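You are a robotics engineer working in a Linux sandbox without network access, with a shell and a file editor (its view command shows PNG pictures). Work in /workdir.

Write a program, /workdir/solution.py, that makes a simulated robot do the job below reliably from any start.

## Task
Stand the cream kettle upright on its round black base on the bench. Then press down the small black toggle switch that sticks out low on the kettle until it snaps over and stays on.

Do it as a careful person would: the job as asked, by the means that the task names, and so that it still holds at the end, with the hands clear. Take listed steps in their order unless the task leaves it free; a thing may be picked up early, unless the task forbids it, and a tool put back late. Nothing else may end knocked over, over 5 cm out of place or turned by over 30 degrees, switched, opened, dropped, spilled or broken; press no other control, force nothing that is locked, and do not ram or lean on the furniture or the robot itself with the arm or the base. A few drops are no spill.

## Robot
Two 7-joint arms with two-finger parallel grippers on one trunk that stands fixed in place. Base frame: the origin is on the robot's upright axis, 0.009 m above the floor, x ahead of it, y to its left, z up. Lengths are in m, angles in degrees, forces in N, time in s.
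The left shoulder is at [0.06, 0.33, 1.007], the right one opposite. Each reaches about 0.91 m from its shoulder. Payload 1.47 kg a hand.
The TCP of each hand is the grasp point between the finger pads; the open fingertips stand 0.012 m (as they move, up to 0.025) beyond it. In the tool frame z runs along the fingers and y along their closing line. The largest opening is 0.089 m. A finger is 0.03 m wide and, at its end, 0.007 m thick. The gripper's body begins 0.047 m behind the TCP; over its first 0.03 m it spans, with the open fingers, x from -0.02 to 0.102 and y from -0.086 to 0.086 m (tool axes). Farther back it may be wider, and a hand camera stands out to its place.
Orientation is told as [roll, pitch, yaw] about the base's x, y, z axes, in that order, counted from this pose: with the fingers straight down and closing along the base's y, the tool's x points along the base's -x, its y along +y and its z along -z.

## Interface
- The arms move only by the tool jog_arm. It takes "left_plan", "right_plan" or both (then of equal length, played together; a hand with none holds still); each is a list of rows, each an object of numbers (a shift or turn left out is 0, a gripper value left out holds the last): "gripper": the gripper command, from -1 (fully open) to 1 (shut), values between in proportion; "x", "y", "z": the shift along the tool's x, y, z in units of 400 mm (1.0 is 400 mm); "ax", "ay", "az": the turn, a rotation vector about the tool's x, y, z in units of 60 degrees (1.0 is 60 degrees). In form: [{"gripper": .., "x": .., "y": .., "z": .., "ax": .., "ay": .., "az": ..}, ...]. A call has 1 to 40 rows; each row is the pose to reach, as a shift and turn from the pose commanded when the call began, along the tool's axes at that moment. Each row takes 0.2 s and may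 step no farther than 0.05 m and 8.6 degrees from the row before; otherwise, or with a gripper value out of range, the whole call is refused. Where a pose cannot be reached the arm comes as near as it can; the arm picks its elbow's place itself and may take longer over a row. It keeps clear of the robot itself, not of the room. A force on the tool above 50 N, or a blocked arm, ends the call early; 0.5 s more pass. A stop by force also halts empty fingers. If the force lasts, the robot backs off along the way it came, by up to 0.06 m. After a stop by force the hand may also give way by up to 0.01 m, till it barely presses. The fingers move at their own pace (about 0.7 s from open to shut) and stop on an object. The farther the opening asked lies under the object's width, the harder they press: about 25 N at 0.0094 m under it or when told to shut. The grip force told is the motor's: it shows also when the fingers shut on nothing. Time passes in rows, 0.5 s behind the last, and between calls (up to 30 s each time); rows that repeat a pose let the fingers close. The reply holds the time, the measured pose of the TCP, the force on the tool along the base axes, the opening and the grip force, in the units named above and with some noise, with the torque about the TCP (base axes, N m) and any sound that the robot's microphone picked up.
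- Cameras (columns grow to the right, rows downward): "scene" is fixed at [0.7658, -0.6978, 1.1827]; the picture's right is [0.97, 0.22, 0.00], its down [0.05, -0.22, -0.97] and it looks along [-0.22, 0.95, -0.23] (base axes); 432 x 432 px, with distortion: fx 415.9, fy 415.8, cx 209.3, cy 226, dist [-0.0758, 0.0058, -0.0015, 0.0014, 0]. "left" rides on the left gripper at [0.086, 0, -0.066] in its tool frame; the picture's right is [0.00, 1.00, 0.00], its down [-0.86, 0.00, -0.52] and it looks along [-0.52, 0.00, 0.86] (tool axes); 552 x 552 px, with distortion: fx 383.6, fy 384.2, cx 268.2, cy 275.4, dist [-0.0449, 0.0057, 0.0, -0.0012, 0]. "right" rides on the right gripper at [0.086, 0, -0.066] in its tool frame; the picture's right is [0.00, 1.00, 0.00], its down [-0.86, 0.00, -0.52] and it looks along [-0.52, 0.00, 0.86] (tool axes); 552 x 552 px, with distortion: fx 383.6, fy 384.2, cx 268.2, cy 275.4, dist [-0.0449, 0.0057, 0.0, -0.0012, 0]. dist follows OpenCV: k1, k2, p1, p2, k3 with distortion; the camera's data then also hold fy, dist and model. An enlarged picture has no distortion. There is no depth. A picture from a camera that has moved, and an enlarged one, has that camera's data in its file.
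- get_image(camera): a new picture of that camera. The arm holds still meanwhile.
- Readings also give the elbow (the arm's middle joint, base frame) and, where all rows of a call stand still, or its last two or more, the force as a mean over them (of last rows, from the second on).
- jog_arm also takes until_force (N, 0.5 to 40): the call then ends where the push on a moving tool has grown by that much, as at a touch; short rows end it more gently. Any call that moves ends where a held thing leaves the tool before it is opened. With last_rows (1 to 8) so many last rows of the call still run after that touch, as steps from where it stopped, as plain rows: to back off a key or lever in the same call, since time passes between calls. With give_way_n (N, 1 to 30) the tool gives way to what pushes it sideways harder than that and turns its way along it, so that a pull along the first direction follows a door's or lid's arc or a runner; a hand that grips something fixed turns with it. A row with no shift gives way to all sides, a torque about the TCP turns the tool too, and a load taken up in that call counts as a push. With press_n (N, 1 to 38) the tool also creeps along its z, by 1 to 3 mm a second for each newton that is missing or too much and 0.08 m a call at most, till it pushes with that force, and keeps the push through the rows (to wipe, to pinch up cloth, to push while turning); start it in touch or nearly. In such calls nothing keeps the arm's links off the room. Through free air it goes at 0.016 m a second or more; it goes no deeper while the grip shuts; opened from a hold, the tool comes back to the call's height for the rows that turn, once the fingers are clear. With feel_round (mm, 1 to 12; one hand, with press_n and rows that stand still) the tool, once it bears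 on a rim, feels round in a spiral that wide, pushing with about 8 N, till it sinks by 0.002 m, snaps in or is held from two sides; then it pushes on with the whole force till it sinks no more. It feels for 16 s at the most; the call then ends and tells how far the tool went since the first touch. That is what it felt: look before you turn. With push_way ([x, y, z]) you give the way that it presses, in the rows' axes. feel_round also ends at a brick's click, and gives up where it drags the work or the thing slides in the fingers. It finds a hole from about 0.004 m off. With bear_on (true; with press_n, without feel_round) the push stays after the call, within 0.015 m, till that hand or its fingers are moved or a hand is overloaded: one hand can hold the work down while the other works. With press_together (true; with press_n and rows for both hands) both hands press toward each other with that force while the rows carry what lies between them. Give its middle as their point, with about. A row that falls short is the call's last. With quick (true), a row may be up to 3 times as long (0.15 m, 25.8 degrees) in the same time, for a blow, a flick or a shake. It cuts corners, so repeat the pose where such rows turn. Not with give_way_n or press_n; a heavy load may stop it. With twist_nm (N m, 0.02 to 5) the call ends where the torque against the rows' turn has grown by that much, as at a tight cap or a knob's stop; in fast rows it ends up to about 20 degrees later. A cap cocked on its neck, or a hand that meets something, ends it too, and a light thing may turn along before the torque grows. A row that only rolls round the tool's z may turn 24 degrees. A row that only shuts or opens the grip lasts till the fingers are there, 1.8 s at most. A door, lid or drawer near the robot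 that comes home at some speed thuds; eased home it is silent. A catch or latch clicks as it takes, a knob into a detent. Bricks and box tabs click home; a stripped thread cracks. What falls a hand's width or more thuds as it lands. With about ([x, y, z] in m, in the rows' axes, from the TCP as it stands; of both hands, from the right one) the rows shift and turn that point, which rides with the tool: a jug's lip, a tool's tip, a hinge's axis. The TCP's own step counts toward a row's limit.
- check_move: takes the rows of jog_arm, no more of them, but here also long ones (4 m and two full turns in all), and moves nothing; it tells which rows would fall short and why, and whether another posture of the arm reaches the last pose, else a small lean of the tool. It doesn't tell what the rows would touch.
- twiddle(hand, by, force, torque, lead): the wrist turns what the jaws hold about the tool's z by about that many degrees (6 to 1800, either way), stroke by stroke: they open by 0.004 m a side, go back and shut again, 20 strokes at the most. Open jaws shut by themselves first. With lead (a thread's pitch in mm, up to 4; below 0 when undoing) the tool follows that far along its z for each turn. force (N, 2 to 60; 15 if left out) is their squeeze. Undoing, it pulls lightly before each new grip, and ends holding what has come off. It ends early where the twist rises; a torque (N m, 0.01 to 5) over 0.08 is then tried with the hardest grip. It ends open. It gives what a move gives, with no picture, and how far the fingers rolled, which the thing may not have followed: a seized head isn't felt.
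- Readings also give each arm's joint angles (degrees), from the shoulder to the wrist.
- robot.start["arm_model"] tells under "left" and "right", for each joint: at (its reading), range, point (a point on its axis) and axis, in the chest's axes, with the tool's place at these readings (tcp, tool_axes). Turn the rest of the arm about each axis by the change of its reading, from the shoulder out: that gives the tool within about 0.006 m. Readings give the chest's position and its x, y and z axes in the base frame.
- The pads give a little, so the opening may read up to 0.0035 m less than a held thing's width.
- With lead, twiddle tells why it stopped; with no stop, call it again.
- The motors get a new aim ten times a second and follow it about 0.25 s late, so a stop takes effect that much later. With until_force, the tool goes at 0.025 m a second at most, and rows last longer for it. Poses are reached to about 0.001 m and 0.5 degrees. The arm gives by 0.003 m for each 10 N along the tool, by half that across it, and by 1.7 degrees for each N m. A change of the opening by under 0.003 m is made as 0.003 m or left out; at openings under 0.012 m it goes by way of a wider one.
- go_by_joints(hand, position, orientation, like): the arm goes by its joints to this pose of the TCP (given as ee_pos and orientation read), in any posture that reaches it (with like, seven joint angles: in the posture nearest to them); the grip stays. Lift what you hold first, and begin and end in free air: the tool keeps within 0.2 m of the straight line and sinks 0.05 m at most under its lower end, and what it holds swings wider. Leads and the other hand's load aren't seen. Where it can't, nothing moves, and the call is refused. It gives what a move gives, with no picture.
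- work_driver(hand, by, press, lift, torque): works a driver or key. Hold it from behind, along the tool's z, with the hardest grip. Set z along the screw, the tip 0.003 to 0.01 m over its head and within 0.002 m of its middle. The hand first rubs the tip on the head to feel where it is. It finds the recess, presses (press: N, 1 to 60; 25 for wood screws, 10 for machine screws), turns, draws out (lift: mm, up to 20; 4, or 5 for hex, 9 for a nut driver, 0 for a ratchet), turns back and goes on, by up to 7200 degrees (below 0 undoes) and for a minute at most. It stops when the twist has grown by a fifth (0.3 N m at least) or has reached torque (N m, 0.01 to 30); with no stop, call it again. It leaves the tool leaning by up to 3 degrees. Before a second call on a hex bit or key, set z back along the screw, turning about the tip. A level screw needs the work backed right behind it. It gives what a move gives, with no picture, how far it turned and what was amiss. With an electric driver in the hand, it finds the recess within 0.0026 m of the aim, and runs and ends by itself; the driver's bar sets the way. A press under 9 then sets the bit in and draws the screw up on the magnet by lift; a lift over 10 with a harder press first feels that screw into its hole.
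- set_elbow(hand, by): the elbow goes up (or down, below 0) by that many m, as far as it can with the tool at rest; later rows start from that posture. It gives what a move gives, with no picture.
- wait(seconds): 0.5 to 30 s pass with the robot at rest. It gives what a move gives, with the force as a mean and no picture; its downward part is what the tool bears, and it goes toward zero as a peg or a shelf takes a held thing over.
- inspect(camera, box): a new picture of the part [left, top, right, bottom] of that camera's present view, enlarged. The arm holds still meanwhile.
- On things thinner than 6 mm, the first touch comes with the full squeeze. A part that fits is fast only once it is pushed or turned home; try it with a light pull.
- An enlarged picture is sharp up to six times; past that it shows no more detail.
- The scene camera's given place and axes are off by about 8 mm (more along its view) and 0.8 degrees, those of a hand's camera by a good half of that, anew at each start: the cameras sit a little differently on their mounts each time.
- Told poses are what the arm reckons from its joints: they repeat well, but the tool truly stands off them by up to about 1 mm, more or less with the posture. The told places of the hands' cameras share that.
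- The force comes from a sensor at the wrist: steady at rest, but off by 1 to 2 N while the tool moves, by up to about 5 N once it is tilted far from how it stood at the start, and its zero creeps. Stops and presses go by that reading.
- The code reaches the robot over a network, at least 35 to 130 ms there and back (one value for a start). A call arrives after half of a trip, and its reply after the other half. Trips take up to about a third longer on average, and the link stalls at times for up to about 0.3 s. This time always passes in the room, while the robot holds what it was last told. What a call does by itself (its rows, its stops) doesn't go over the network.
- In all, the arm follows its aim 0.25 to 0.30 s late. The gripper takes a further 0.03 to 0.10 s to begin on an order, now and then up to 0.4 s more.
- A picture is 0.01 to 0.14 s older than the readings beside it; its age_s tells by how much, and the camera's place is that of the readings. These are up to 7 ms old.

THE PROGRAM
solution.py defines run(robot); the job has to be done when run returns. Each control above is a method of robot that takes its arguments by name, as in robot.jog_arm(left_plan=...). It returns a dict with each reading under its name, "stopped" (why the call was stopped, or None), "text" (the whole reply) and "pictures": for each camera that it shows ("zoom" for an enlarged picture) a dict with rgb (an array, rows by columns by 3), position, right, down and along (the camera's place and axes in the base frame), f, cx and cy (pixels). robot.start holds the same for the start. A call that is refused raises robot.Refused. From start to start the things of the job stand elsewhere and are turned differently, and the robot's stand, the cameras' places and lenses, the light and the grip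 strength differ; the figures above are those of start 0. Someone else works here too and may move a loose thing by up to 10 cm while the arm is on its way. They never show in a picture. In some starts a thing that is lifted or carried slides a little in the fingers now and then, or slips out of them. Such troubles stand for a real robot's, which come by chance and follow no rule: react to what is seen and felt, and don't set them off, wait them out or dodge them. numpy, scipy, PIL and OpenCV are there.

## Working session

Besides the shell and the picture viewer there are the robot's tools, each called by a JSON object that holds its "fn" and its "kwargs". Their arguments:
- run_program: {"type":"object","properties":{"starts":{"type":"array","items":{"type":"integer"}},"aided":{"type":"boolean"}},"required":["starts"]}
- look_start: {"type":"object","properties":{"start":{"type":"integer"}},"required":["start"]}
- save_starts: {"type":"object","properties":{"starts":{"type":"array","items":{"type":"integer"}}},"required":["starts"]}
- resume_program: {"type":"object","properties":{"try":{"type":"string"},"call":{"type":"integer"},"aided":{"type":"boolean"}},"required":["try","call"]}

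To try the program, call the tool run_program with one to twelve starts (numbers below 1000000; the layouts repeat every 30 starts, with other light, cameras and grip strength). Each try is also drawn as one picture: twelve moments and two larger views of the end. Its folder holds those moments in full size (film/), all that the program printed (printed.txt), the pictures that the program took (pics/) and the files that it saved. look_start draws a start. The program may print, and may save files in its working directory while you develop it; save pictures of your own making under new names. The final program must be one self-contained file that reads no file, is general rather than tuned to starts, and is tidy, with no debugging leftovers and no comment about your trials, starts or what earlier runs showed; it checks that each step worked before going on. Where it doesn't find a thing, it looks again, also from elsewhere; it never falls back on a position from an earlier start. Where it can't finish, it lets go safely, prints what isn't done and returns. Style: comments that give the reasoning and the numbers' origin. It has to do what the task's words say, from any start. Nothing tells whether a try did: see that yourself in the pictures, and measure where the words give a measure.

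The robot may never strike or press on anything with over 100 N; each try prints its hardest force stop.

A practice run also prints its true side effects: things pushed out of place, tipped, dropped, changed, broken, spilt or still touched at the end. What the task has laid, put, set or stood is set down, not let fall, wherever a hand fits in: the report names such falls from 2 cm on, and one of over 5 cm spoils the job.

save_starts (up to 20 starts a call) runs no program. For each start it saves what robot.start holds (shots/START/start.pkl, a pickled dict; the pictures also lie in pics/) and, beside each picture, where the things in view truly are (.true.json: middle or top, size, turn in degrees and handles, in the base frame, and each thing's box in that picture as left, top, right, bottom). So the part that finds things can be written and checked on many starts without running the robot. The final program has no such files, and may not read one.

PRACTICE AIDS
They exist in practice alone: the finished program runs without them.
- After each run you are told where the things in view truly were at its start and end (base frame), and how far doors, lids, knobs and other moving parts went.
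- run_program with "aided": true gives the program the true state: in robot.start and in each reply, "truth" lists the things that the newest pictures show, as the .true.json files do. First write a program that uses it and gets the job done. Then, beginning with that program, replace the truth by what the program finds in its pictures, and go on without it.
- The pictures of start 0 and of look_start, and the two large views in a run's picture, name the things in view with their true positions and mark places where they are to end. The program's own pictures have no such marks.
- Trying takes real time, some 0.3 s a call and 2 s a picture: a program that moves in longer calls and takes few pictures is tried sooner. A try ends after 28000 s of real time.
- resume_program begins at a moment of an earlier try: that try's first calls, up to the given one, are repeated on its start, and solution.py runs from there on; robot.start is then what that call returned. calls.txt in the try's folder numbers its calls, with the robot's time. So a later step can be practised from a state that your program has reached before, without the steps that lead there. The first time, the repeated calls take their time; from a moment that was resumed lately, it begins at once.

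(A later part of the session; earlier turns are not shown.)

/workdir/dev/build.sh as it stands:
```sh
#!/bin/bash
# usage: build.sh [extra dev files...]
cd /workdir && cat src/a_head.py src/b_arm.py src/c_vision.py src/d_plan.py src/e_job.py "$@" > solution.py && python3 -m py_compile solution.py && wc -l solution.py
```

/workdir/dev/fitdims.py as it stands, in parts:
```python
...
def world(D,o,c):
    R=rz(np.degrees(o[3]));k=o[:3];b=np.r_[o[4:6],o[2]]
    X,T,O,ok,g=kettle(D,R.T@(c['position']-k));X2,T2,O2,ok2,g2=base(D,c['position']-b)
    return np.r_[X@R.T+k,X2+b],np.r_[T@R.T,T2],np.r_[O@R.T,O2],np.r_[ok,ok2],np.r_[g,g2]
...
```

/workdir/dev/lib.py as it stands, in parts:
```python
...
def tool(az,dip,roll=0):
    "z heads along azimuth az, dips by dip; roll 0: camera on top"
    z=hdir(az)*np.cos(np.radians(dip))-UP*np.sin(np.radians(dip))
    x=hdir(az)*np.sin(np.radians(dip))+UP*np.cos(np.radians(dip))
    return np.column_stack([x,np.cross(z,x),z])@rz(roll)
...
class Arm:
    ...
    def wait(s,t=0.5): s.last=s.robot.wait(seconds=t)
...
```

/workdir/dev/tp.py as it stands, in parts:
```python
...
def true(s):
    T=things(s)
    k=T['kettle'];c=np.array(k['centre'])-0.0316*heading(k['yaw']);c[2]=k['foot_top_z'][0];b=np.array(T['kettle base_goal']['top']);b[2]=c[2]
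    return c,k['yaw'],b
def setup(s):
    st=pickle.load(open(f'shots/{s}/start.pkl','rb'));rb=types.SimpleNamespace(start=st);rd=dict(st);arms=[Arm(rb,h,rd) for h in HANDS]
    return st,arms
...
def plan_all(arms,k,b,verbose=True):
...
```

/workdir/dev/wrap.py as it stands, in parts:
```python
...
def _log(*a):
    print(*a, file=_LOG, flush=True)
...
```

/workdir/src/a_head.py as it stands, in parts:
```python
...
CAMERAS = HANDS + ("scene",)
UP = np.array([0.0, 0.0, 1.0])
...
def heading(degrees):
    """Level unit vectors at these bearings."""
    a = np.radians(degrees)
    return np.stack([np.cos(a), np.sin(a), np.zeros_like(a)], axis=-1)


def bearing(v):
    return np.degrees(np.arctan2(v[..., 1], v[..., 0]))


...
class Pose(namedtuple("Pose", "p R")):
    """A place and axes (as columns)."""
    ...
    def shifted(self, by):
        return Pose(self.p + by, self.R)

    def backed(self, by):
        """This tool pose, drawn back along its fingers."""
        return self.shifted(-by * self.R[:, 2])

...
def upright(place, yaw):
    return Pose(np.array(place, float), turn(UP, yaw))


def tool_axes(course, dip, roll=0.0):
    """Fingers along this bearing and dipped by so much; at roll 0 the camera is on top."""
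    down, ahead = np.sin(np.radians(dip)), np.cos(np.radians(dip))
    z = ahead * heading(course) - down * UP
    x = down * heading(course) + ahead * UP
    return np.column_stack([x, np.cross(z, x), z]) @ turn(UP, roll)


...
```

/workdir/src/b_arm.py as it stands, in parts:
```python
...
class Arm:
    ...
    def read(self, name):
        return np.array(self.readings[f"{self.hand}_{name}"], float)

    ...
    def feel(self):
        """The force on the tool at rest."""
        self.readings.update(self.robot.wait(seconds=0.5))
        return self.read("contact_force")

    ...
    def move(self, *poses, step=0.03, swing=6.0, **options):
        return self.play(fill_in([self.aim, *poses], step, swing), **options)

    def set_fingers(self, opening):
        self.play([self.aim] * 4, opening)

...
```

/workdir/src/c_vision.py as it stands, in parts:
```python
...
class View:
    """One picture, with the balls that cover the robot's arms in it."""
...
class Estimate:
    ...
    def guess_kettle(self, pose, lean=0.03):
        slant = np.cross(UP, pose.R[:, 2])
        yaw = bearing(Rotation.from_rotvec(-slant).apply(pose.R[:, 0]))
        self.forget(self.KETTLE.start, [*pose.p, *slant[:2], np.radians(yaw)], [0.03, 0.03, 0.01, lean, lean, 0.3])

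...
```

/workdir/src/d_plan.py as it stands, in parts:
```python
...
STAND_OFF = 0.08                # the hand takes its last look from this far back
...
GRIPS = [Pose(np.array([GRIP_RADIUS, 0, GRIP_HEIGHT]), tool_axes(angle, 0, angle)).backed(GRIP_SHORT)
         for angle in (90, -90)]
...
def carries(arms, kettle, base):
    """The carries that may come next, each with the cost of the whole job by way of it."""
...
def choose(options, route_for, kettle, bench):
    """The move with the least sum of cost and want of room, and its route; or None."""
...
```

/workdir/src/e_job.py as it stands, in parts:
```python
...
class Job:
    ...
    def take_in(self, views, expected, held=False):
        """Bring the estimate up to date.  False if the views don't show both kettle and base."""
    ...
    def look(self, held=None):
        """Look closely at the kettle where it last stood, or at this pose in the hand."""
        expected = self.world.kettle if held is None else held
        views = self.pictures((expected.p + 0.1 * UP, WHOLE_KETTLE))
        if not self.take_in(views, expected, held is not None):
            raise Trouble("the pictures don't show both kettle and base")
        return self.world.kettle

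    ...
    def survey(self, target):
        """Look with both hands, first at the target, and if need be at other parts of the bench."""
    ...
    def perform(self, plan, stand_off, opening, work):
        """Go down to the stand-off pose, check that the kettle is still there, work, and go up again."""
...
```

View /workdir/runs/007_start0/film.png

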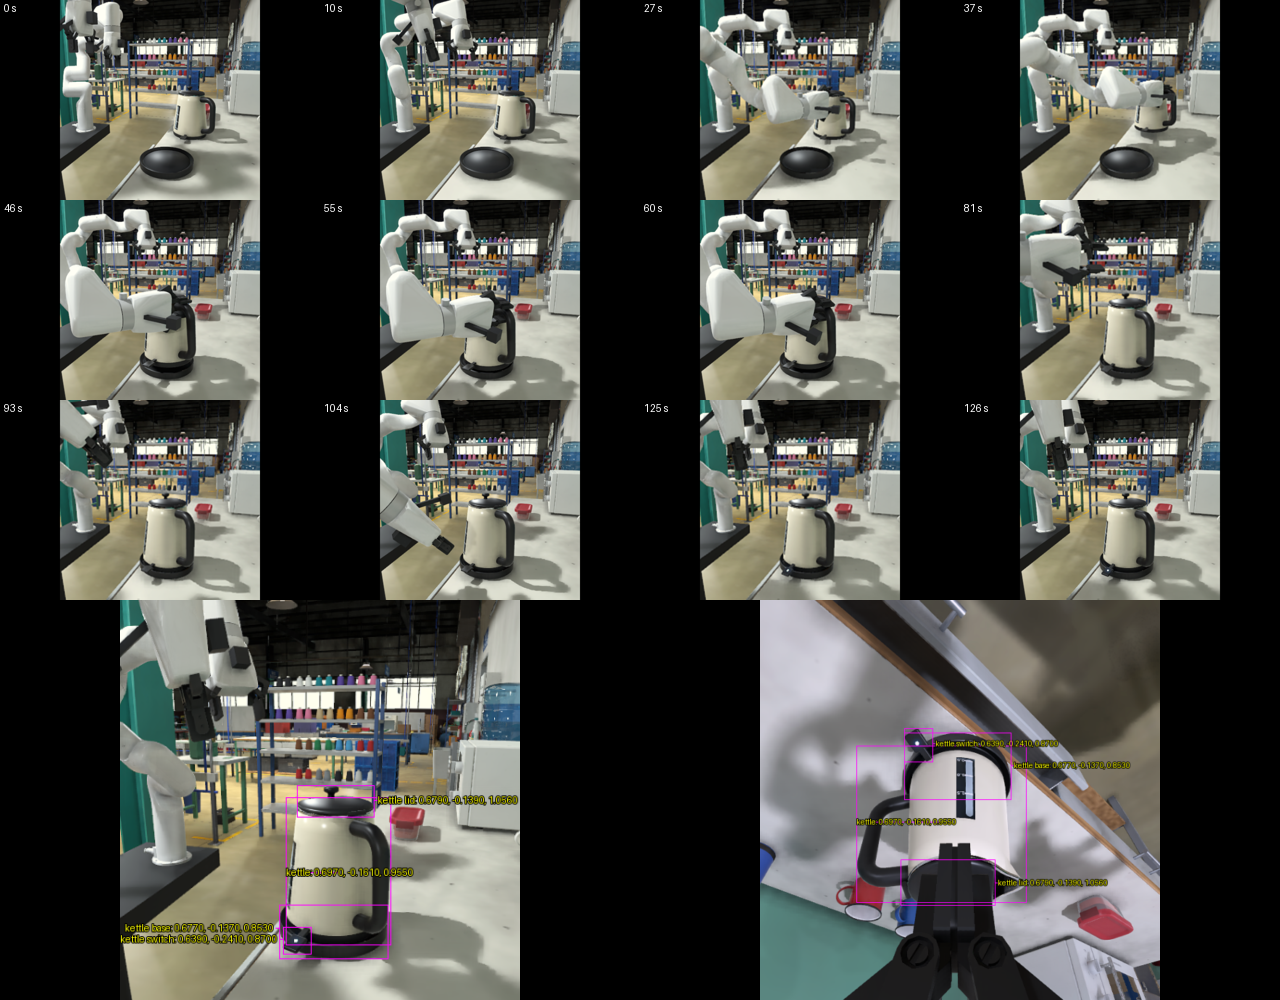

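```bash
cd /workdir; cut -c1-260 runs/007_start0/log.txt
```

```text
LOOK #0 3v 0.7s ok K[732.4 165.1 844.9] yaw -39.9 tilt 0.0 rel[ 58.3 299.1   0. ] sw 0.5 seated False sup [0.87, 0.92, 0.71, 0.95] n[180 204  41 259]
     ERR K[-3.4  2.8  3.9] yaw 0.1 B[-2.9  3.   3.4] | true rel[ 58.8 299.3  -0.4] tilt 0 sw -0.0 lid -0.0
  #1 t7.1 go_by_joints left 0 {} p[0.5082, 0.1902, 1.1949] o[-0.2, -15.9, -41.9] F[0.2, 0.1, 0.0] T[0.0, 0.01, 0.0] w0.0887 g0.1 q[-31, -13, 37, 94, 17, 83, 144]  
  #2 t9.6 go_by_joints right 0 {} p[0.4828, -0.103, 1.1927] o[-0.3, -14.8, 28.3] F[0.0, -0.3, 0.1] T[0.05, 0.0, 0.02] w0.0887 g0.1 q[132, -46, -58, 90, -50, 100, -146]  
LOOK #5 3v 0.1s ok K[734.9 164.  844.7] yaw -40.1 tilt 0.0 rel[ 58.3 298.8  -0.1] sw 0.4 seated False sup [0.88, 0.91, 0.83, 0.93] n[243 237  45 352]
     ERR K[-0.9  1.7  3.7] yaw -0.1 B[-0.5  2.2  3.4] | true rel[ 58.8 299.3  -0.4] tilt 0 sw -0.0 lid -0.0
LOOK #11 6v 0.2s ok K[734.9 164.  845. ] yaw -40.0 tilt 0.0 rel[ 58.3 298.7  -0. ] sw 0.3 seated False sup [0.92, 0.95, 0.91, 0.93] n[473 474  88 395]
     ERR K[-0.9  1.6  4. ] yaw -0.0 B[-0.3  2.3  3.6] | true rel[ 58.8 299.4  -0.4] tilt 0 sw -0.0 lid -0.0
PLAN carry right goal [ 677. -135.  862.] yaw -50 course 90 room 1.00 q[ 48.  17. -27.  93. 126.  36. -33.]
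  #12 t12.6 go_by_joints left 0 {} p[0.4775, 0.3645, 1.2142] o[-0.1, -26.6, -56.9] F[-0.1, 0.1, 0.5] T[0.02, -0.02, 0.02] w0.0887 g0.1 q[-35, -15, 12, 97, 30, 93, 102]  
  #13 t14.4 jog_arm right 4 {} p[0.4829, -0.1027, 1.193] o[-0.2, -14.9, 28.2] F[-0.1, 0.2, 0.0] T[0.0, -0.01, 0.0] w0.0461 g0.1 q[132, -46, -59, 90, -50, 100, -146]  
      off [0.1 0.3 0.3] [-0.1 -0.1  0.1] 
  #14 t18.6 go_by_joints right 0 {} p[0.7014, 0.0204, 1.1945] o[-90.0, 0.1, 140.0] F[0.3, 0.2, -0.4] T[0.14, -0.07, 0.06] w0.0461 g0.0 q[47, 17, -27, 94, 126, 36, -33]  
LOOK #19 5v 0.1s ok K[735.7 163.3 844.1] yaw -40.3 tilt 0.0 rel[ 59.2 298.5   0.1] sw 0.3 seated False sup [0.88, 0.95, 0.83, 0.95] n[342 218  50 315]
     ERR K[-0.2  1.   3.1] yaw -0.3 B[-0.5  1.8  2.5] | true rel[ 58.9 299.4  -0.4] tilt 0 sw -0.0 lid -0.0
  #20 t26.9 jog_arm right 6 {'until_force': 6.0} p[0.7459, 0.0433, 1.0235] o[-90.1, 0.2, 140.0] F[0.1, 0.3, -0.3] T[0.13, -0.07, 0.02] w0.0461 g0.1 q[41, 37, -23, 91, 143, 49, -48]  
      off [ 0.3 -0.4  0.8] [ 0.1 -0.3 -0.2] 
LOOK #25 5v 0.1s ok K[736.2 162.9 844.1] yaw -40.4 tilt 0.0 rel[ 59.5 298.5   0.2] sw 0.2 seated False sup [0.88, 0.97, 0.81, 0.98] n[338 281  50 313]
     ERR K[0.2 0.5 3.1] yaw -0.4 B[-0.3  1.4  2.5] | true rel[ 59.  299.4  -0.4] tilt 0 sw -0.0 lid -0.0
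  #26 t28.6 wait right 0 {} p[0.7457, 0.0433, 1.0234] o[-90.0, 0.2, 140.0] F[0.0, 0.3, -0.2] T[0.12, -0.07, -0.01] w0.0461 g0.1 q[41, 37, -23, 91, 143, 49, -48]  
  #27 t32.3 jog_arm right 3 {'until_force': 6.0} p[0.7972, 0.1044, 1.0232] o[-90.0, 0.2, 139.6] F[-0.1, 0.1, -0.4] T[0.13, -0.08, 0.0] w0.0461 g0.1 q[40, 53, -22, 64, 143, 39, -41]  
      off [-0.4  0.3  0.5] [-0.   0.  -0.2] 
  #28 t33.9 jog_arm right 4 {} p[0.7974, 0.1038, 1.0199] o[-89.9, 0.5, 139.6] F[0.4, 0.2, -1.3] T[-0.25, -0.38, 0.0] w0.0255 g25.2 q[40, 53, -22, 64, 143, 39, -41]  
      off [-0.2 -0.3 -2.8] [-0.1  0.  -0.5] 
  #29 t36.3 jog_arm right 4 {} p[0.7977, 0.1045, 1.0578] o[-89.7, -0.3, 139.3] F[0.2, 0.1, -14.1] T[-0.5, -0.7, 0.04] w0.0267 g24.6 q[40, 51, -22, 62, 138, 36, -36]  
      off [0.  0.4 0.4] [-0.3  0.3  0.3] 
  #30 t37.3 wait right 0 {} p[0.7978, 0.1043, 1.0576] o[-89.7, -0.3, 139.3] F[0.2, 0.1, -14.1] T[-0.5, -0.7, 0.05] w0.0267 g24.9 q[40, 51, -22, 62, 138, 36, -36]  
LOOK #35 5v 0.1s ok K[742.3 158.5 878. ] yaw -40.8 tilt 2.3 rel[ 65.5 294.3  34.2] sw 0.3 seated False sup [0.91, 0.93, 0.83, 0.96] n[300 158  46 291]
     ERR K[ 0.3 -0.4  2.2] yaw 0.2 B[-0.1  1.2  2.4] | true rel[ 65.  296.   34.4] tilt 2 sw 0.0 lid -0.0
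  #36 t45.0 jog_arm right 32 {} p[0.726, -0.2038, 1.0584] o[-89.9, -2.6, 130.2] F[0.8, -0.4, -14.2] T[-0.62, -0.6, 0.03] w0.0293 g25.0 q[29, 18, -32, 114, 131, 60, -44]  
      off [-1.  -0.8  3.3] [-0.2  0.2  0.3] 
  #37 t46.1 wait right 0 {} p[0.7257, -0.2029, 1.0588] o[-89.8, -2.7, 130.2] F[0.3, 0.3, -14.1] T[-0.56, -0.57, 0.03] w0.0293 g25.0 q[29, 18, -32, 114, 131, 60, -44]  
LOOK #42 5v 0.1s ok K[ 683.8 -143.2  876.8] yaw -49.9 tilt 4.3 rel[ 6.9 -6.5 33.1] sw 0.2 seated False sup [0.87, 0.95, 0.53, 0.92] n[171 149  28 267]
     ERR K[-0.   1.1  2.9] yaw 0.1 B[-0.2  0.3  2.3] | true rel[ 6.8 -7.3 32.5] tilt 5 sw 0.0 lid -0.0
  #43 t48.5 jog_arm right 2 {} p[0.7286, -0.2066, 1.0437] o[-89.6, -6.7, 130.2] F[0.1, 0.2, -14.0] T[-0.62, -0.59, 0.01] w0.0299 g24.5 q[28, 20, -32, 114, 131, 61, -41]  
      off [-0.5 -0.4  0.7] [-0.2  0.2  0.1] 
  #44 t49.6 wait right 0 {} p[0.7287, -0.2065, 1.044] o[-89.7, -6.7, 130.2] F[0.2, 0.5, -14.0] T[-0.61, -0.59, 0.0] w0.0299 g25.1 q[28, 20, -32, 114, 131, 61, -41]  
LOOK #49 5v 0.1s ok K[ 682.7 -142.9  864.2] yaw -50.0 tilt 2.7 rel[ 5.9 -6.1 20.7] sw 0.2 seated False sup [0.88, 0.95, 0.55, 0.89] n[171 144  32 262]
     ERR K[-0.   0.5  2.6] yaw 0.0 B[-0.1  0.2  2.2] | true rel[ 5.8 -6.4 20.2] tilt 3 sw 0.0 lid -0.0
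  #50 t51.1 jog_arm right 2 {} p[0.7281, -0.2062, 1.0451] o[-89.7, -9.4, 130.2] F[0.1, 0.2, -14.2] T[-0.65, -0.6, 0.04] w0.0307 g24.8 q[28, 20, -31, 114, 131, 61, -38]  
      off [-0.7  0.3 -0.3] [-0.1  0.2  0. ] 
  #51 t52.2 wait right 0 {} p[0.7281, -0.2065, 1.0455] o[-89.7, -9.4, 130.1] F[0.0, 0.2, -14.0] T[-0.62, -0.6, 0.02] w0.0313 g25.1 q[28, 20, -31, 114, 131, 61, -38]  
LOOK #56 5v 0.1s ok K[ 681.5 -141.7  866.2] yaw -50.0 tilt 2.6 rel[ 4.5 -5.  22.7] sw 0.2 seated False sup [0.88, 0.94, 0.53, 0.89] n[172 140  30 264]
     ERR K[-0.2  0.4  2.5] yaw 0.0 B[-0.   0.3  2.1] | true rel[ 4.7 -5.  22.3] tilt 3 sw 0.0 lid -0.0
  #57 t53.5 jog_arm right 1 {} p[0.7297, -0.2065, 1.046] o[-89.3, -12.2, 130.1] F[-0.1, 0.2, -14.1] T[-0.63, -0.63, 0.02] w0.0319 g25.2 q[28, 20, -31, 113, 131, 60, -35]  
      off [-0.1  0.8  0.1] [-0.4  0.2  0.3] 
  #58 t54.6 wait right 0 {} p[0.7292, -0.2071, 1.046] o[-89.3, -12.2, 130.0] F[0.1, 0.2, -14.0] T[-0.62, -0.6, 0.03] w0.0328 g24.9 q[28, 20, -31, 113, 130, 60, -35]  
LOOK #63 5v 0.1s ok K[ 682.3 -143.2  866.5] yaw -50.0 tilt 3.0 rel[ 5.3 -6.4 23.2] sw 0.1 seated False sup [0.85, 0.95, 0.58, 0.89] n[174 141  30 264]
     ERR K[0.5 0.6 3. ] yaw 0.0 B[0.  0.2 1.9] | true rel[ 4.8 -6.8 22.1] tilt 3 sw 0.0 lid -0.0
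  #64 t56.0 jog_arm right 1 {} p[0.7294, -0.2084, 1.0463] o[-89.4, -15.1, 130.1] F[0.3, 0.3, -14.1] T[-0.61, -0.67, 0.01] w0.0331 g25.2 q[27, 20, -31, 113, 130, 60, -32]  
      off [-0.7 -0.3  1. ] [-0.3  0.3  0.2] 
  #65 t57.0 wait right 0 {} p[0.7294, -0.2084, 1.0463] o[-89.4, -15.1, 130.0] F[0.3, 0.2, -14.2] T[-0.59, -0.61, 0.04] w0.0339 g25.2 q[27, 20, -31, 113, 130, 60, -32]  
LOOK #70 5v 0.1s ok K[ 684.2 -145.5  865.6] yaw -50.0 tilt 3.8 rel[ 7.  -8.5 22.5] sw 0.1 seated False sup [0.9, 0.92, 0.53, 0.89] n[171 144  28 264]
     ERR K[-0.   1.1  2.5] yaw -0.0 B[0.2 0.  1.7] | true rel[ 7.2 -9.6 21.7] tilt 4 sw 0.0 lid -0.0
  #71 t58.6 jog_arm right 2 {} p[0.7307, -0.2076, 1.0521] o[-89.4, -18.7, 129.9] F[0.2, 0.2, -14.0] T[-0.64, -0.62, 0.03] w0.0348 g25.2 q[27, 20, -30, 113, 130, 60, -28]  
      off [-0.5  0.6 -0.2] [-0.1  0.4 -0. ] 
  #72 t59.7 wait right 0 {} p[0.7307, -0.2076, 1.0522] o[-89.4, -18.7, 130.0] F[0.3, 0.1, -14.0] T[-0.63, -0.61, 0.04] w0.0357 g24.8 q[27, 20, -30, 113, 130, 60, -28]  
LOOK #77 5v 0.1s ok K[ 684.7 -144.2  872.1] yaw -50.2 tilt 3.9 rel[ 7.6 -7.4 29.1] sw 0.1 seated False sup [0.86, 0.92, 0.51, 0.91] n[166 138  27 260]
     ERR K[0.5 0.5 2. ] yaw -0.2 B[0.2 0.1 1.7] | true rel[ 7.2 -7.7 28.7] tilt 4 sw 0.0 lid -0.0
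  #78 t61.2 jog_arm right 2 {} p[0.7314, -0.2095, 1.0525] o[-89.2, -22.9, 130.1] F[0.3, 0.1, -14.0] T[-0.69, -0.67, 0.04] w0.0365 g24.7 q[26, 20, -30, 113, 129, 60, -23]  
      off [-0.2  0.2 -0. ] [-0.3  0.2  0.3] 
  #79 t62.3 wait right 0 {} p[0.7314, -0.2098, 1.0526] o[-89.2, -22.9, 130.1] F[0.0, 0.1, -14.2] T[-0.64, -0.68, 0.02] w0.0365 g24.4 q[26, 20, -30, 113, 129, 60, -23]  
  #80 t63.3 wait right 0 {} p[0.7314, -0.2098, 1.0526] o[-89.2, -22.9, 130.1] F[0.0, 0.1, -14.0] T[-0.67, -0.66, 0.02] w0.0365 g24.8 q[26, 20, -30, 113, 129, 60, -23]  
  #81 t66.6 jog_arm right 25 {'until_force': 7} p[0.7321, -0.2094, 1.0336] o[-89.7, -23.5, 130.4] F[-0.2, -0.1, -7.8] T[-0.37, -0.48, 0.03] w0.0357 g24.9 q[25, 22, -29, 113, 131, 62, -25] stopped in row 14 (right hand): the force on the tool changed by as much
      off [ 0.5  0.3 31.1] [ 0.1 -0.1  0.9] SHORT
  #82 t67.7 wait right 0 {} p[0.7321, -0.2094, 1.0336] o[-89.6, -23.5, 130.4] F[0.4, 0.6, -9.0] T[-0.45, -0.53, -0.03] w0.0351 g24.9 q[25, 22, -29, 113, 131, 62, -25]  
  #83 t68.5 jog_arm right 1 {} p[0.7318, -0.2097, 1.0336] o[-89.7, -23.4, 130.3] F[1.6, 0.3, -7.8] T[-0.38, -0.46, 0.01] w0.0351 g24.8 q[25, 22, -29, 113, 131, 62, -25]  
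      off [-0.3 -0.3  1. ] [ 0.   0.1 -0.1] 
  #84 t69.5 wait right 0 {} p[0.7318, -0.2097, 1.0336] o[-89.7, -23.4, 130.3] F[2.1, 0.0, -6.5] T[-0.39, -0.5, 0.02] w0.0351 g25.1 q[25, 22, -29, 113, 131, 62, -25]  
  #85 t70.3 jog_arm right 1 {} p[0.7318, -0.2097, 1.0336] o[-89.8, -23.4, 130.4] F[0.0, 0.0, -3.9] T[-0.43, -0.48, 0.05] w0.0351 g24.9 q[25, 22, -29, 113, 131, 62, -25]  
      off [-0.3 -0.3  2. ] [ 0.1  0.  -0.1] 
  #86 t71.3 wait right 0 {} p[0.7319, -0.2097, 1.0335] o[-89.7, -23.4, 130.4] F[0.6, 0.1, -2.1] T[-0.42, -0.37, 0.15] w0.0351 g25.1 q[25, 22, -29, 113, 131, 62, -25]  
  #87 t74.2 jog_arm right 4 {} p[0.7318, -0.2097, 1.0309] o[-89.4, -22.8, 130.3] F[0.0, 0.1, -0.2] T[0.12, -0.06, 0.02] w0.0461 g0.0 q[25, 22, -29, 113, 131, 62, -26]  
      off [-0.3 -0.3 -0.7] [-0.3  0.1 -0.7] 
  #88 t76.3 jog_arm right 8 {} p[0.6706, -0.2621, 1.0299] o[-89.4, -22.8, 130.3] F[0.2, 0.1, -0.6] T[0.15, -0.09, 0.03] w0.0461 g0.0 q[22, 12, -32, 126, 124, 67, -28]  
      off [-0.7 -0.7 -2.1] [-0.3  0.1 -0.7] 
  #89 t78.1 jog_arm right 6 {} p[0.6192, -0.265, 1.1905] o[-89.4, -22.8, 130.3] F[0.2, 0.1, 0.0] T[0.11, -0.06, 0.05] w0.0461 g0.1 q[23, -14, -28, 126, 107, 46, -11]  
      off [-2.4  2.  -2.6] [-0.3  0.1 -0.7] 
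  #90 t80.6 go_by_joints left 0 {} p[0.4451, 0.0394, 1.2001] o[0.2, -19.8, -37.3] F[-0.1, 0.1, 0.3] T[0.01, -0.01, 0.01] w0.0887 g0.0 q[-65, -50, 54, 93, 55, 98, 144]  
  #91 t84.4 go_by_joints right 0 {} p[0.5182, -0.2563, 1.1857] o[-0.1, -11.6, 36.7] F[0.0, 0.2, -0.1] T[-0.01, 0.0, 0.0] w0.0461 g0.1 q[-33, -10, 34, 92, 12, 86, 145]  
LOOK #94 3v 0.1s ok K[ 677.1 -136.   859.2] yaw -50.0 tilt 0.1 rel[-0.1  0.2 16.4] sw 0.1 seated True sup [0.85, 0.94, 0.81, 0.85] n[162 164  44 206]
     ERR K[0.4 0.7 2.2] yaw -0.0 B[0.2 0.8 1.4] | true rel[-0.3  0.3 15.6] tilt 0 sw 0.0 lid -0.0
LOOK #100 6v 0.2s ok K[ 677.2 -135.8  859. ] yaw -49.9 tilt 0.1 rel[-0.1  0.2 16.3] sw 0.1 seated True sup [0.87, 0.95, 0.88, 0.87] n[314 329  88 399]
     ERR K[0.6 0.9 2. ] yaw 0.1 B[0.4 1.  1.3] | true rel[-0.3  0.3 15.6] tilt 0 sw 0.0 lid -0.0
PLAN press right goal [ 677. -136.  859.] yaw -50 course 90 room 1.00 q[-36. -24.  21. 117.  50.  64. -68.]
  #101 t86.6 go_by_joints left 0 {} p[0.4459, 0.039, 1.2003] o[-0.1, -19.6, -37.3] F[-0.2, -0.2, 0.2] T[0.05, -0.01, 0.02] w0.0887 g0.0 q[-64, -48, 55, 93, 53, 97, 145]  
  #102 t88.4 jog_arm right 4 {} p[0.5181, -0.256, 1.1855] o[-0.1, -11.6, 36.8] F[0.3, 0.0, -0.1] T[0.02, 0.04, 0.02] w0.0 g18.5 q[-33, -10, 34, 92, 12, 86, 145]  
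      off [-0.1  0.3 -0.2] [-0.  -0.  -0.1] 
  #103 t93.2 go_by_joints right 0 {} p[0.5398, -0.2886, 1.1924] o[-0.4, 45.2, -140.2] F[0.4, 0.1, -0.2] T[0.04, 0.03, 0.03] w0.0 g18.8 q[-32, -24, 18, 117, 48, 63, -67]  
LOOK #109 6v 0.1s ok K[ 676.4 -136.7  859. ] yaw -50.0 tilt 0.1 rel[-0.3  0.2 16.4] sw 0.1 seated True sup [0.88, 0.95, 0.88, 0.85] n[295 276  90 368]
     ERR K[-0.3 -0.   2. ] yaw 0.0 B[-0.3  0.1  1.3] | true rel[-0.4  0.3 15.6] tilt 0 sw 0.0 lid -0.0
  #110 t103.7 jog_arm right 8 {'until_force': 6.0} p[0.5885, -0.2857, 0.9698] o[0.4, 44.8, -139.5] F[0.2, 0.1, -0.1] T[0.04, 0.0, 0.03] w0.0 g18.7 q[-24, -4, 22, 132, 66, 32, -94]  
      off [-0.2 -0.8  0.6] [-0.1 -0.2 -0.4] 
LOOK #115 5v 0.1s ok K[ 676.3 -137.   859. ] yaw -50.0 tilt 0.1 rel[-0.6  0.5 16.4] sw 0.1 seated True sup [0.87, 0.93, 0.86, 0.84] n[239 221  72 314]
     ERR K[-0.2 -0.3  2. ] yaw -0.0 B[-0.1 -0.5  1.3] | true rel[-0.5  0.3 15.7] tilt 0 sw 0.0 lid -0.0
  #116 t107.8 jog_arm right 3 {'until_force': 6.0} p[0.6323, -0.2495, 0.921] o[0.4, 44.8, -139.6] F[0.3, 0.1, 0.1] T[0.03, 0.04, 0.04] w0.0 g18.3 q[-20, 10, 26, 125, 71, 21, -98]  
      off [ 0.3 -0.8  0.2] [-0.2 -0.2 -0.4] 
  #117 t113.6 jog_arm right 26 {'until_force': 12.0} p[0.6322, -0.2495, 0.8995] o[0.4, 45.0, -139.5] F[-2.4, -0.2, 6.2] T[0.1, 0.04, 0.05] w0.0 g18.4 q[-23, 14, 30, 125, 75, 19, -104]  ['heard: click']
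      off [ 0.2 -0.8  4.7] [-0.1  0.  -0.4] 
  #118 t116.4 jog_arm right 11 {} p[0.5886, -0.2864, 0.9696] o[0.3, 44.8, -139.8] F[0.3, 0.2, -0.2] T[0.04, 0.02, 0.04] w0.0 g18.1 q[-27, -4, 25, 132, 66, 32, -94]  
      off [-0.1 -1.3  0.2] [-0.2 -0.2 -0.2] 
LOOK #123 5v 0.1s ok K[ 676.2 -137.1  859. ] yaw -50.0 tilt 0.1 rel[-0.6  0.3 16.4] sw 13.8 seated True sup [0.88, 0.93, 0.89, 0.85] n[238 222  72 300]
     ERR K[-0.3 -0.3  2. ] yaw 0.0 B[-0.2 -0.5  1.2] | true rel[-0.5  0.2 15.6] tilt 0 sw 14.0 lid -0.0
  #124 t119.2 jog_arm right 8 {} p[0.5385, -0.2898, 1.1925] o[0.2, 44.7, -139.9] F[0.4, 0.1, -0.5] T[0.07, 0.0, 0.04] w0.0 g18.5 q[-32, -24, 19, 117, 48, 63, -67]  
      off [-0.4 -0.4 -0.1] [-0.2 -0.3 -0.1] 
  #125 t120.1 go_by_joints left 0 {} p[0.4448, 0.0391, 1.1985] o[0.1, -19.0, -37.4] F[0.1, -0.1, 0.1] T[0.03, 0.01, 0.02] w0.0887 g0.0 q[-63, -46, 56, 93, 51, 96, 146]  
  #126 t125.0 go_by_joints right 0 {} p[0.5171, -0.2565, 1.1842] o[0.0, -10.5, 36.8] F[0.0, 0.0, 0.1] T[0.02, 0.01, 0.01] w0.0 g18.9 q[-38, -10, 39, 91, 12, 88, 144]  
LOOK #129 3v 0.1s ok K[ 676.4 -136.9  858.9] yaw -50.0 tilt 0.0 rel[-0.3  0.2 16.2] sw 13.8 seated True sup [0.87, 0.94, 0.85, 0.87] n[140 203  45 196]
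     ERR K[-0.3 -0.1  1.9] yaw 0.0 B[-0.3 -0.1  1.2] | true rel[-0.3  0.2 15.6] tilt 0 sw 14.0 lid -0.0
LOOK #135 6v 0.2s ok K[ 676.4 -137.   858.8] yaw -50.0 tilt 0.0 rel[-0.3  0.1 16.2] sw 13.8 seated True sup [0.9, 0.96, 0.91, 0.89] n[274 411  90 385]
     ERR K[-0.3 -0.2  1.8] yaw 0.0 B[-0.3 -0.1  1.2] | true rel[-0.3  0.2 15.6] tilt 0 sw 14.0 lid -0.0
```

```bash
cd /workdir && for d in runs/006_*; do echo $d $(grep '^grip' $d/printed.txt | grep -o 'gripper_force=[0-9.]*'); done
cat > dev/e5.py <<'E'

def cocked(side, theta=38.0, dip=0.0, skew=0.0, r=0.1225, z=0.1288, short=0.002):
    R = tool_axes(side * (90 - skew), dip, side * theta)
    return Pose(np.array([r, 0, z]), R).backed(short)

def experiment(self):
    self.take_in([View(self.robot.start["pictures"][camera], camera, self.arms) for camera in CAMERAS], None)
    self.survey((self.world.kettle.p + self.world.base) / 2 + 0.05 * UP); self.look()
    GRIPS[:] = [cocked(1), cocked(-1)]
    kettle, base, bench = self.world.kettle, self.world.base, self.world.bench
    plan = choose(carries(self.arms, kettle, base), carry_route, kettle, bench)
    def work(move):
        arm, grip, goal = move
        side = 1 if grip.R[1, 2] > 0 else -1
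        for dip, skew, w in ((0, 0, 0.060), (10, 0, 0.060), (0, -20, 0.060)):
            _log("TRIAL", dip, skew, w)
            g = cocked(side, dip=dip, skew=skew); k = self.world.kettle
            low = (k @ g).shifted(-0.012 * UP)
            arm.move(low.backed(0.06)); arm.set_fingers(0.073)
            if not arm.move(low, until_force=6): break
            arm.set_fingers(w)
            for h in (0.0, 0.01, 0.03):
                arm.move((k @ g).shifted(h * UP), step=0.005); arm.feel()
            self.look(k.shifted(0.03 * UP))
            for d in (-0.05, 0.0, -0.05, 0.0):
                arm.move((k @ g).shifted(0.03 * UP + d * heading(bearing(k.p))), step=0.012)
            self.robot.wait(seconds=8)
            self.look(k.shifted(0.03 * UP))
            arm.move(arm.aim.shifted(-0.05 * UP), step=0.002, until_force=7); arm.feel()
            arm.move(arm.aim.shifted(-0.004 * UP), step=0.002); arm.feel()
            arm.set_fingers(0.073); arm.feel()
            arm.move(low); arm.move(low.backed(0.06))
            self.world.guess_kettle(k); self.look()
    self.perform(plan, plan[0].tool.backed(STAND_OFF), 0.073, work)
Job.do = experiment
E
dev/build.sh dev/wrap.py dev/e5.py
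cat > dev/tp2.py <<'E'
import sys
args=sys.argv[1:];sys.argv=['x'];__name__='m'
exec(open('dev/tp.py').read())
exec(open('dev/e5.py').read().split('def experiment')[0])
GRIPS[:]=[cocked(1,dip=float(args[0])),cocked(-1,dip=float(args[0]))]
for s in range(30):
    st,arms=setup(s);c,yaw,b=true(s);k=upright(c,yaw);print(s,c,round(yaw),b[:2]);plan_all(arms,k,b)
E
(OMP_NUM_THREADS=1 python3 dev/tp2.py 0 | grep -v press | sed 's/ look.*\]//' > /tmp/d0.txt &  OMP_NUM_THREADS=1 python3 dev/tp2.py 10 | grep -v press | sed 's/ look.*\]//' > /tmp/d10.txt; wait); cat /tmp/d0.txt; echo; grep -c . /tmp/d10.txt; grep -B1 -E 'NOTH|slide|room 0.[01]' /tmp/d10.txt
```

```text
runs/006_start0 gripper_force=15.5 gripper_force=18.4
runs/006_start14 gripper_force=22.7 gripper_force=22.9
runs/006_start21 gripper_force=22.9 gripper_force=18.4
runs/006_start25 gripper_force=23.1 gripper_force=22.4
runs/006_start5 gripper_force=22.8 gripper_force=22.2
runs/006_start8 gripper_force=22.8 gripper_force=22.6
1278 solution.py
0 [0.74 0.16 0.84] -40 [ 0.68 -0.14]
   carry right room 1.00 course 90 goal [ 0.68 -0.14] -60 [ 33.  20. -15.  89. 121.  37. -83.] 0.3s
1 [0.77 0.08 0.85] -171 [ 0.75 -0.17]
   carry right room 0.63 course -90 goal [ 0.75 -0.17] 170 [ 136.  -59.  -93.   84.   31.   59. -127.] 2.0s
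2 [0.7  0.21 0.85] -114 [ 0.71 -0.12]
   carry right room 0.55 course 90 goal [ 0.71 -0.12] -120 [-67. -72.  81.  90.  -9.  45. 115.] 3.9s
3 [0.77 0.3  0.85] -127 [ 0.64 -0.04]
   carry left room 0.38 course 90 goal [ 0.64 -0.04] -140 [  85.  -63.  -62.  142.   17.  -16. -106.] 2.8s
4 [0.88 0.2  0.85] -101 [ 0.91 -0.2 ]
   carry left room 0.35 course 90 goal [0.89 0.08] -110 [ 76.  54. -95. 107. -29. -42.  43.] 2.1s
   carry right room 0.59 course 90 goal [ 0.91 -0.2 ] -120 [ 88.  63. -92.  88. -20.  19. 120.] 0.9s
5 [0.7  0.15 0.85] -156 [ 0.78 -0.13]
   carry left room 0.39 course 90 goal [ 0.78 -0.13] -170 [  85.  -74.  -61.  142.   17.   15. -112.] 1.5s
6 [0.8  0.04 0.85] -173 [ 0.85 -0.23]
   carry right room 0.66 course -90 goal [ 0.85 -0.23] 170 [ 136.  -61.  -94.   79.   28.   62. -126.] 0.5s
7 [ 0.67 -0.01  0.84] -165 [ 0.73 -0.29]
   carry right room 0.73 course -90 goal [ 0.73 -0.29] 160 [ 112.  -62.  -82.  102.   29.   68. -127.] 1.4s
8 [ 0.7  -0.06  0.85] 88 [ 0.78 -0.35]
   carry right room 0.05 course -90 goal [ 0.78 -0.35] 140 [  20.   40.   57.   86.   54.  -84. -111.] 1.7s
9 [0.72 0.15 0.85] -69 [ 0.77 -0.3 ]
   carry right room 0.32 course 90 goal [ 0.77 -0.3 ] -100 [  90.   67. -109.  115.  -33.  -52.  136.] 2.9s
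10 [ 0.68 -0.08  0.85] -10 [ 0.7  -0.34]
   carry right room 0.84 course 90 goal [ 0.7  -0.34] -80 [ -0.  38. -15.  65.  99.  95. -64.] 0.2s
11 [0.91 0.2  0.85] -85 [ 0.72 -0.28]
   slide left room 0.93 course 67 goal [0.88 0.09] -85 [ 22.  26. -34.  74.  59.  36.  36.] 0.6s
   carry right room 0.36 course 90 goal [ 0.72 -0.28] -100 [ 76.  54. -86.  96. -20. -22. 112.] 2.9s
12 [0.66 0.27 0.85] 87 [ 0.73 -0.05]
   carry left room 0.43 course -90 goal [0.67 0.24] 90 [ 81. -68. -50. 149.  44. -55. -51.] 4.1s
   carry left room 0.36 course -90 goal [ 0.73 -0.05] 30 [ 91. -65. -51. 149.  43. -67. -48.] 4.1s
13 [0.68 0.18 0.84] -58 [ 0.79 -0.29]
   carry right room 0.42 course 90 goal [ 0.79 -0.29] -90 [  82.   70. -107.  109.  -29.  -65.  137.] 2.9s
14 [0.76 0.08 0.85] 126 [ 0.7  -0.24]
   carry right room 0.02 course -90 goal [ 0.7  -0.24] 130 [-13.  31.  75. 114.  28. -48. -90.] 2.0s
15 [ 0.8  -0.05  0.85] -81 [ 0.58 -0.2 ]
   carry right room 0.29 course 90 goal [ 0.58 -0.2 ] -80 [135. -57. -78. 114.  33. -62. -48.] 3.1s
16 [0.81 0.11 0.84] 50 [ 0.67 -0.2 ]
   carry left room 1.00 course -90 goal [ 0.67 -0.2 ] 40 [-10.  17.   7.  93. 108.  46. -80.] 0.7s
17 [0.75 0.14 0.85] -13 [ 0.68 -0.17]
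   slide left room 1.00 course -36 goal [0.66 0.07] -13 [ 15.  16. -28.  82.  67.  63.   9.] 0.6s
   carry right room 0.90 course 90 goal [ 0.68 -0.17] -60 [  9.  28.  -6.  78.  97.  74. -68.] 0.2s
18 [0.62 0.29 0.84] -74 [ 0.85 -0.09]
   carry right room 0.70 course 90 goal [ 0.85 -0.09] -100 [ 119.   54. -102.   96. -134.   -6. -135.] 1.5s
19 [0.69 0.23 0.85] 37 [ 0.79 -0.12]
   slide left room 1.00 course -48 goal [0.68 0.18] 37 [ 90. -41. -55. 103. 118. -48. -57.] 5.6s
   slide left room 1.00 course -52 goal [0.66 0.14] 37 [106. -53. -52. 106. 101. -61. -47.] 5.5s
   carry left room 1.00 course -90 goal [0.68 0.11] 40 [ 92. -46. -79. 112.  60.  29. -69.] 4.5s
   carry left room 1.00 course -90 goal [0.68 0.11] 40 [ 94. -44. -78. 113.  68.  23. -75.] 2.7s
   carry left room 1.00 course -90 goal [0.68 0.11] 40 [ 94. -44. -78. 113.  68.  23. -75.] 2.7s
   carry left room 1.00 course -90 goal [0.68 0.11] 40 [ 94. -44. -78. 113.  68.  23. -75.] 2.8s
20 [0.88 0.08 0.85] -164 [ 0.69 -0.17]
   carry left room 0.55 course 90 goal [ 0.69 -0.17] 180 [ 124.  -70.  -81.   95.   11.   33. -116.] 1.5s
21 [0.69 0.08 0.85] -75 [ 0.62 -0.23]
   carry left room 1.00 course 90 goal [ 0.62 -0.23] -120 [ 64.  12. -14. 100. -97.  66.  76.] 2.1s
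22 [0.62 0.17 0.84] -35 [ 0.61 -0.14]
   carry right room 1.00 course 90 goal [ 0.61 -0.14] -60 [ 35.   2. -11. 110. 122.  38. -90.] 0.2s
23 [ 0.77 -0.    0.86] 173 [ 0.67 -0.23]
   carry right room 0.75 course -90 goal [ 0.67 -0.23] 160 [ 115.  -62.  -77.  110.   29.   35. -126.] 0.7s
24 [0.69 0.19 0.85] 109 [ 0.63 -0.15]
   carry left room 0.41 course -90 goal [ 0.63 -0.15] 110 [-57. -63.  51. 154. -19. -20. 100.] 1.6s
25 [0.59 0.21 0.85] 174 [ 0.84 -0.02]
   carry left room 0.71 course 90 goal [ 0.84 -0.02] -170 [  75.  -68.  -71.  119.   27.   78. -123.] 1.8s
26 [0.8  0.08 0.85] -119 [ 0.62 -0.21]
   carry left room 0.36 course 90 goal [ 0.62 -0.21] -120 [  86.   64. -108.  117.  -32.  -65.   54.] 3.8s
27 [ 0.72 -0.44  0.84] 37 [ 0.38 -0.66]
   carry right room 0.99 course -90 goal [ 0.38 -0.66] -10 [-111.  -29.  117.   94.  -75.   56.   72.] 2.0s
28 [0.8  0.14 0.84] 170 [ 0.8  -0.23]
   carry right room 0.36 course -90 goal [ 0.8  -0.23] 170 [  71.   31.  -68.   97.  121.   84. -145.] 1.0s
29 [0.79 0.22 0.85] -137 [ 0.67 -0.15]
   carry left room 0.39 course 90 goal [ 0.67 -0.15] -170 [  94.  -66.  -67.  137.    9.   -8. -105.] 2.3s

64
11 [0.91 0.2  0.85] -85 [ 0.72 -0.28]
   slide left room 0.93 course 67 goal [0.88 0.09] -85 [ 22.  26. -34.  74.  59.  36.  36.] 0.6s
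--
17 [0.75 0.14 0.85] -13 [ 0.68 -0.17]
   slide left room 1.00 course -36 goal [0.66 0.07] -13 [ 15.  16. -28.  82.  67.  63.   9.] 0.6s
--
19 [0.69 0.23 0.85] 37 [ 0.79 -0.12]
   carry left room 0.02 course -90 goal [0.71 0.15] 110 [102. -82. -70.  99. -31.  40.  -7.] 4.3s
```

{"fn": "run_program", "kwargs": {"starts": [0], "aided": true}}

```text
start 0: the program crashed; ended at 165 s after 127 calls; force stops 0; side effects: kettle was let fall 3 cm into its place; picture: runs/008_start0/film.png
truly, at the start (base frame, m): kettle middle [0.76, 0.142, 0.939], turned -40.0 degrees; kettle base top [0.677, -0.137, 0.858], turned 1.0 degrees; kettle switch middle [0.716, 0.053, 0.863], turned to -0.0 degrees (shut 0.0, open 14.0); kettle lid middle [0.739, 0.161, 1.04], turned to -0.0 degrees (shut 0.0, open 82.0)
truly, at the end (base frame, m): kettle middle [0.791, 0.115, 0.939], turned -93.0 degrees; kettle base top [0.677, -0.137, 0.858], turned 1.0 degrees; kettle switch middle [0.693, 0.096, 0.863], turned to 0.0 degrees (shut 0.0, open 14.0); kettle lid middle [0.793, 0.142, 1.04], turned to -0.0 degrees (shut 0.0, open 82.0); kettle base middle [0.677, -0.137, 0.853], turned -179.0 degrees
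truly, parts that move: kettle switch turns from 0 (shut) to 14 (open) degrees: -0 at the start, -0 to -0 on the way, 0 at the end; kettle lid turns from 0 (shut) to 82 (open) degrees: -0 at the start, -0 to -0 on the way, -0 at the end
Traceback (most recent call last):
  File "solution.py", line 1243, in run
    _run(_Spy(robot))
    ~~~~^^^^^^^^^^^^^
  File "solution.py", line 1182, in run
    job.do()
    ~~~~~~^^
  File "solution.py", line 1277, in experiment
    self.perform(plan, plan[0].tool.backed(STAND_OFF), 0.073, work)
    ~~~~~~~~~~~~^^^^^^^^^^^^^^^^^^^^^^^^^^^^^^^^^^^^^^^^^^^^^^^^^^^
  File "solution.py", line 1237, in _perform2
    try: return _perform(self, plan, *a)
                ~~~~~~~~^^^^^^^^^^^^^^^^
  File "solution.py", line 1072, in perform
    work(move)
    ~~~~^^^^^^
  File "solution.py", line 1271, in work
    self.look(k.shifted(0.03 * UP))
    ~~~~~~~~~^^^^^^^^^^^^^^^^^^^^^^
  File "solution.py", line 1025, in look
    raise Trouble("the pictures don't show both kettle and base")
<run_path>.Trouble: the pictures don't show both kettle and base
```

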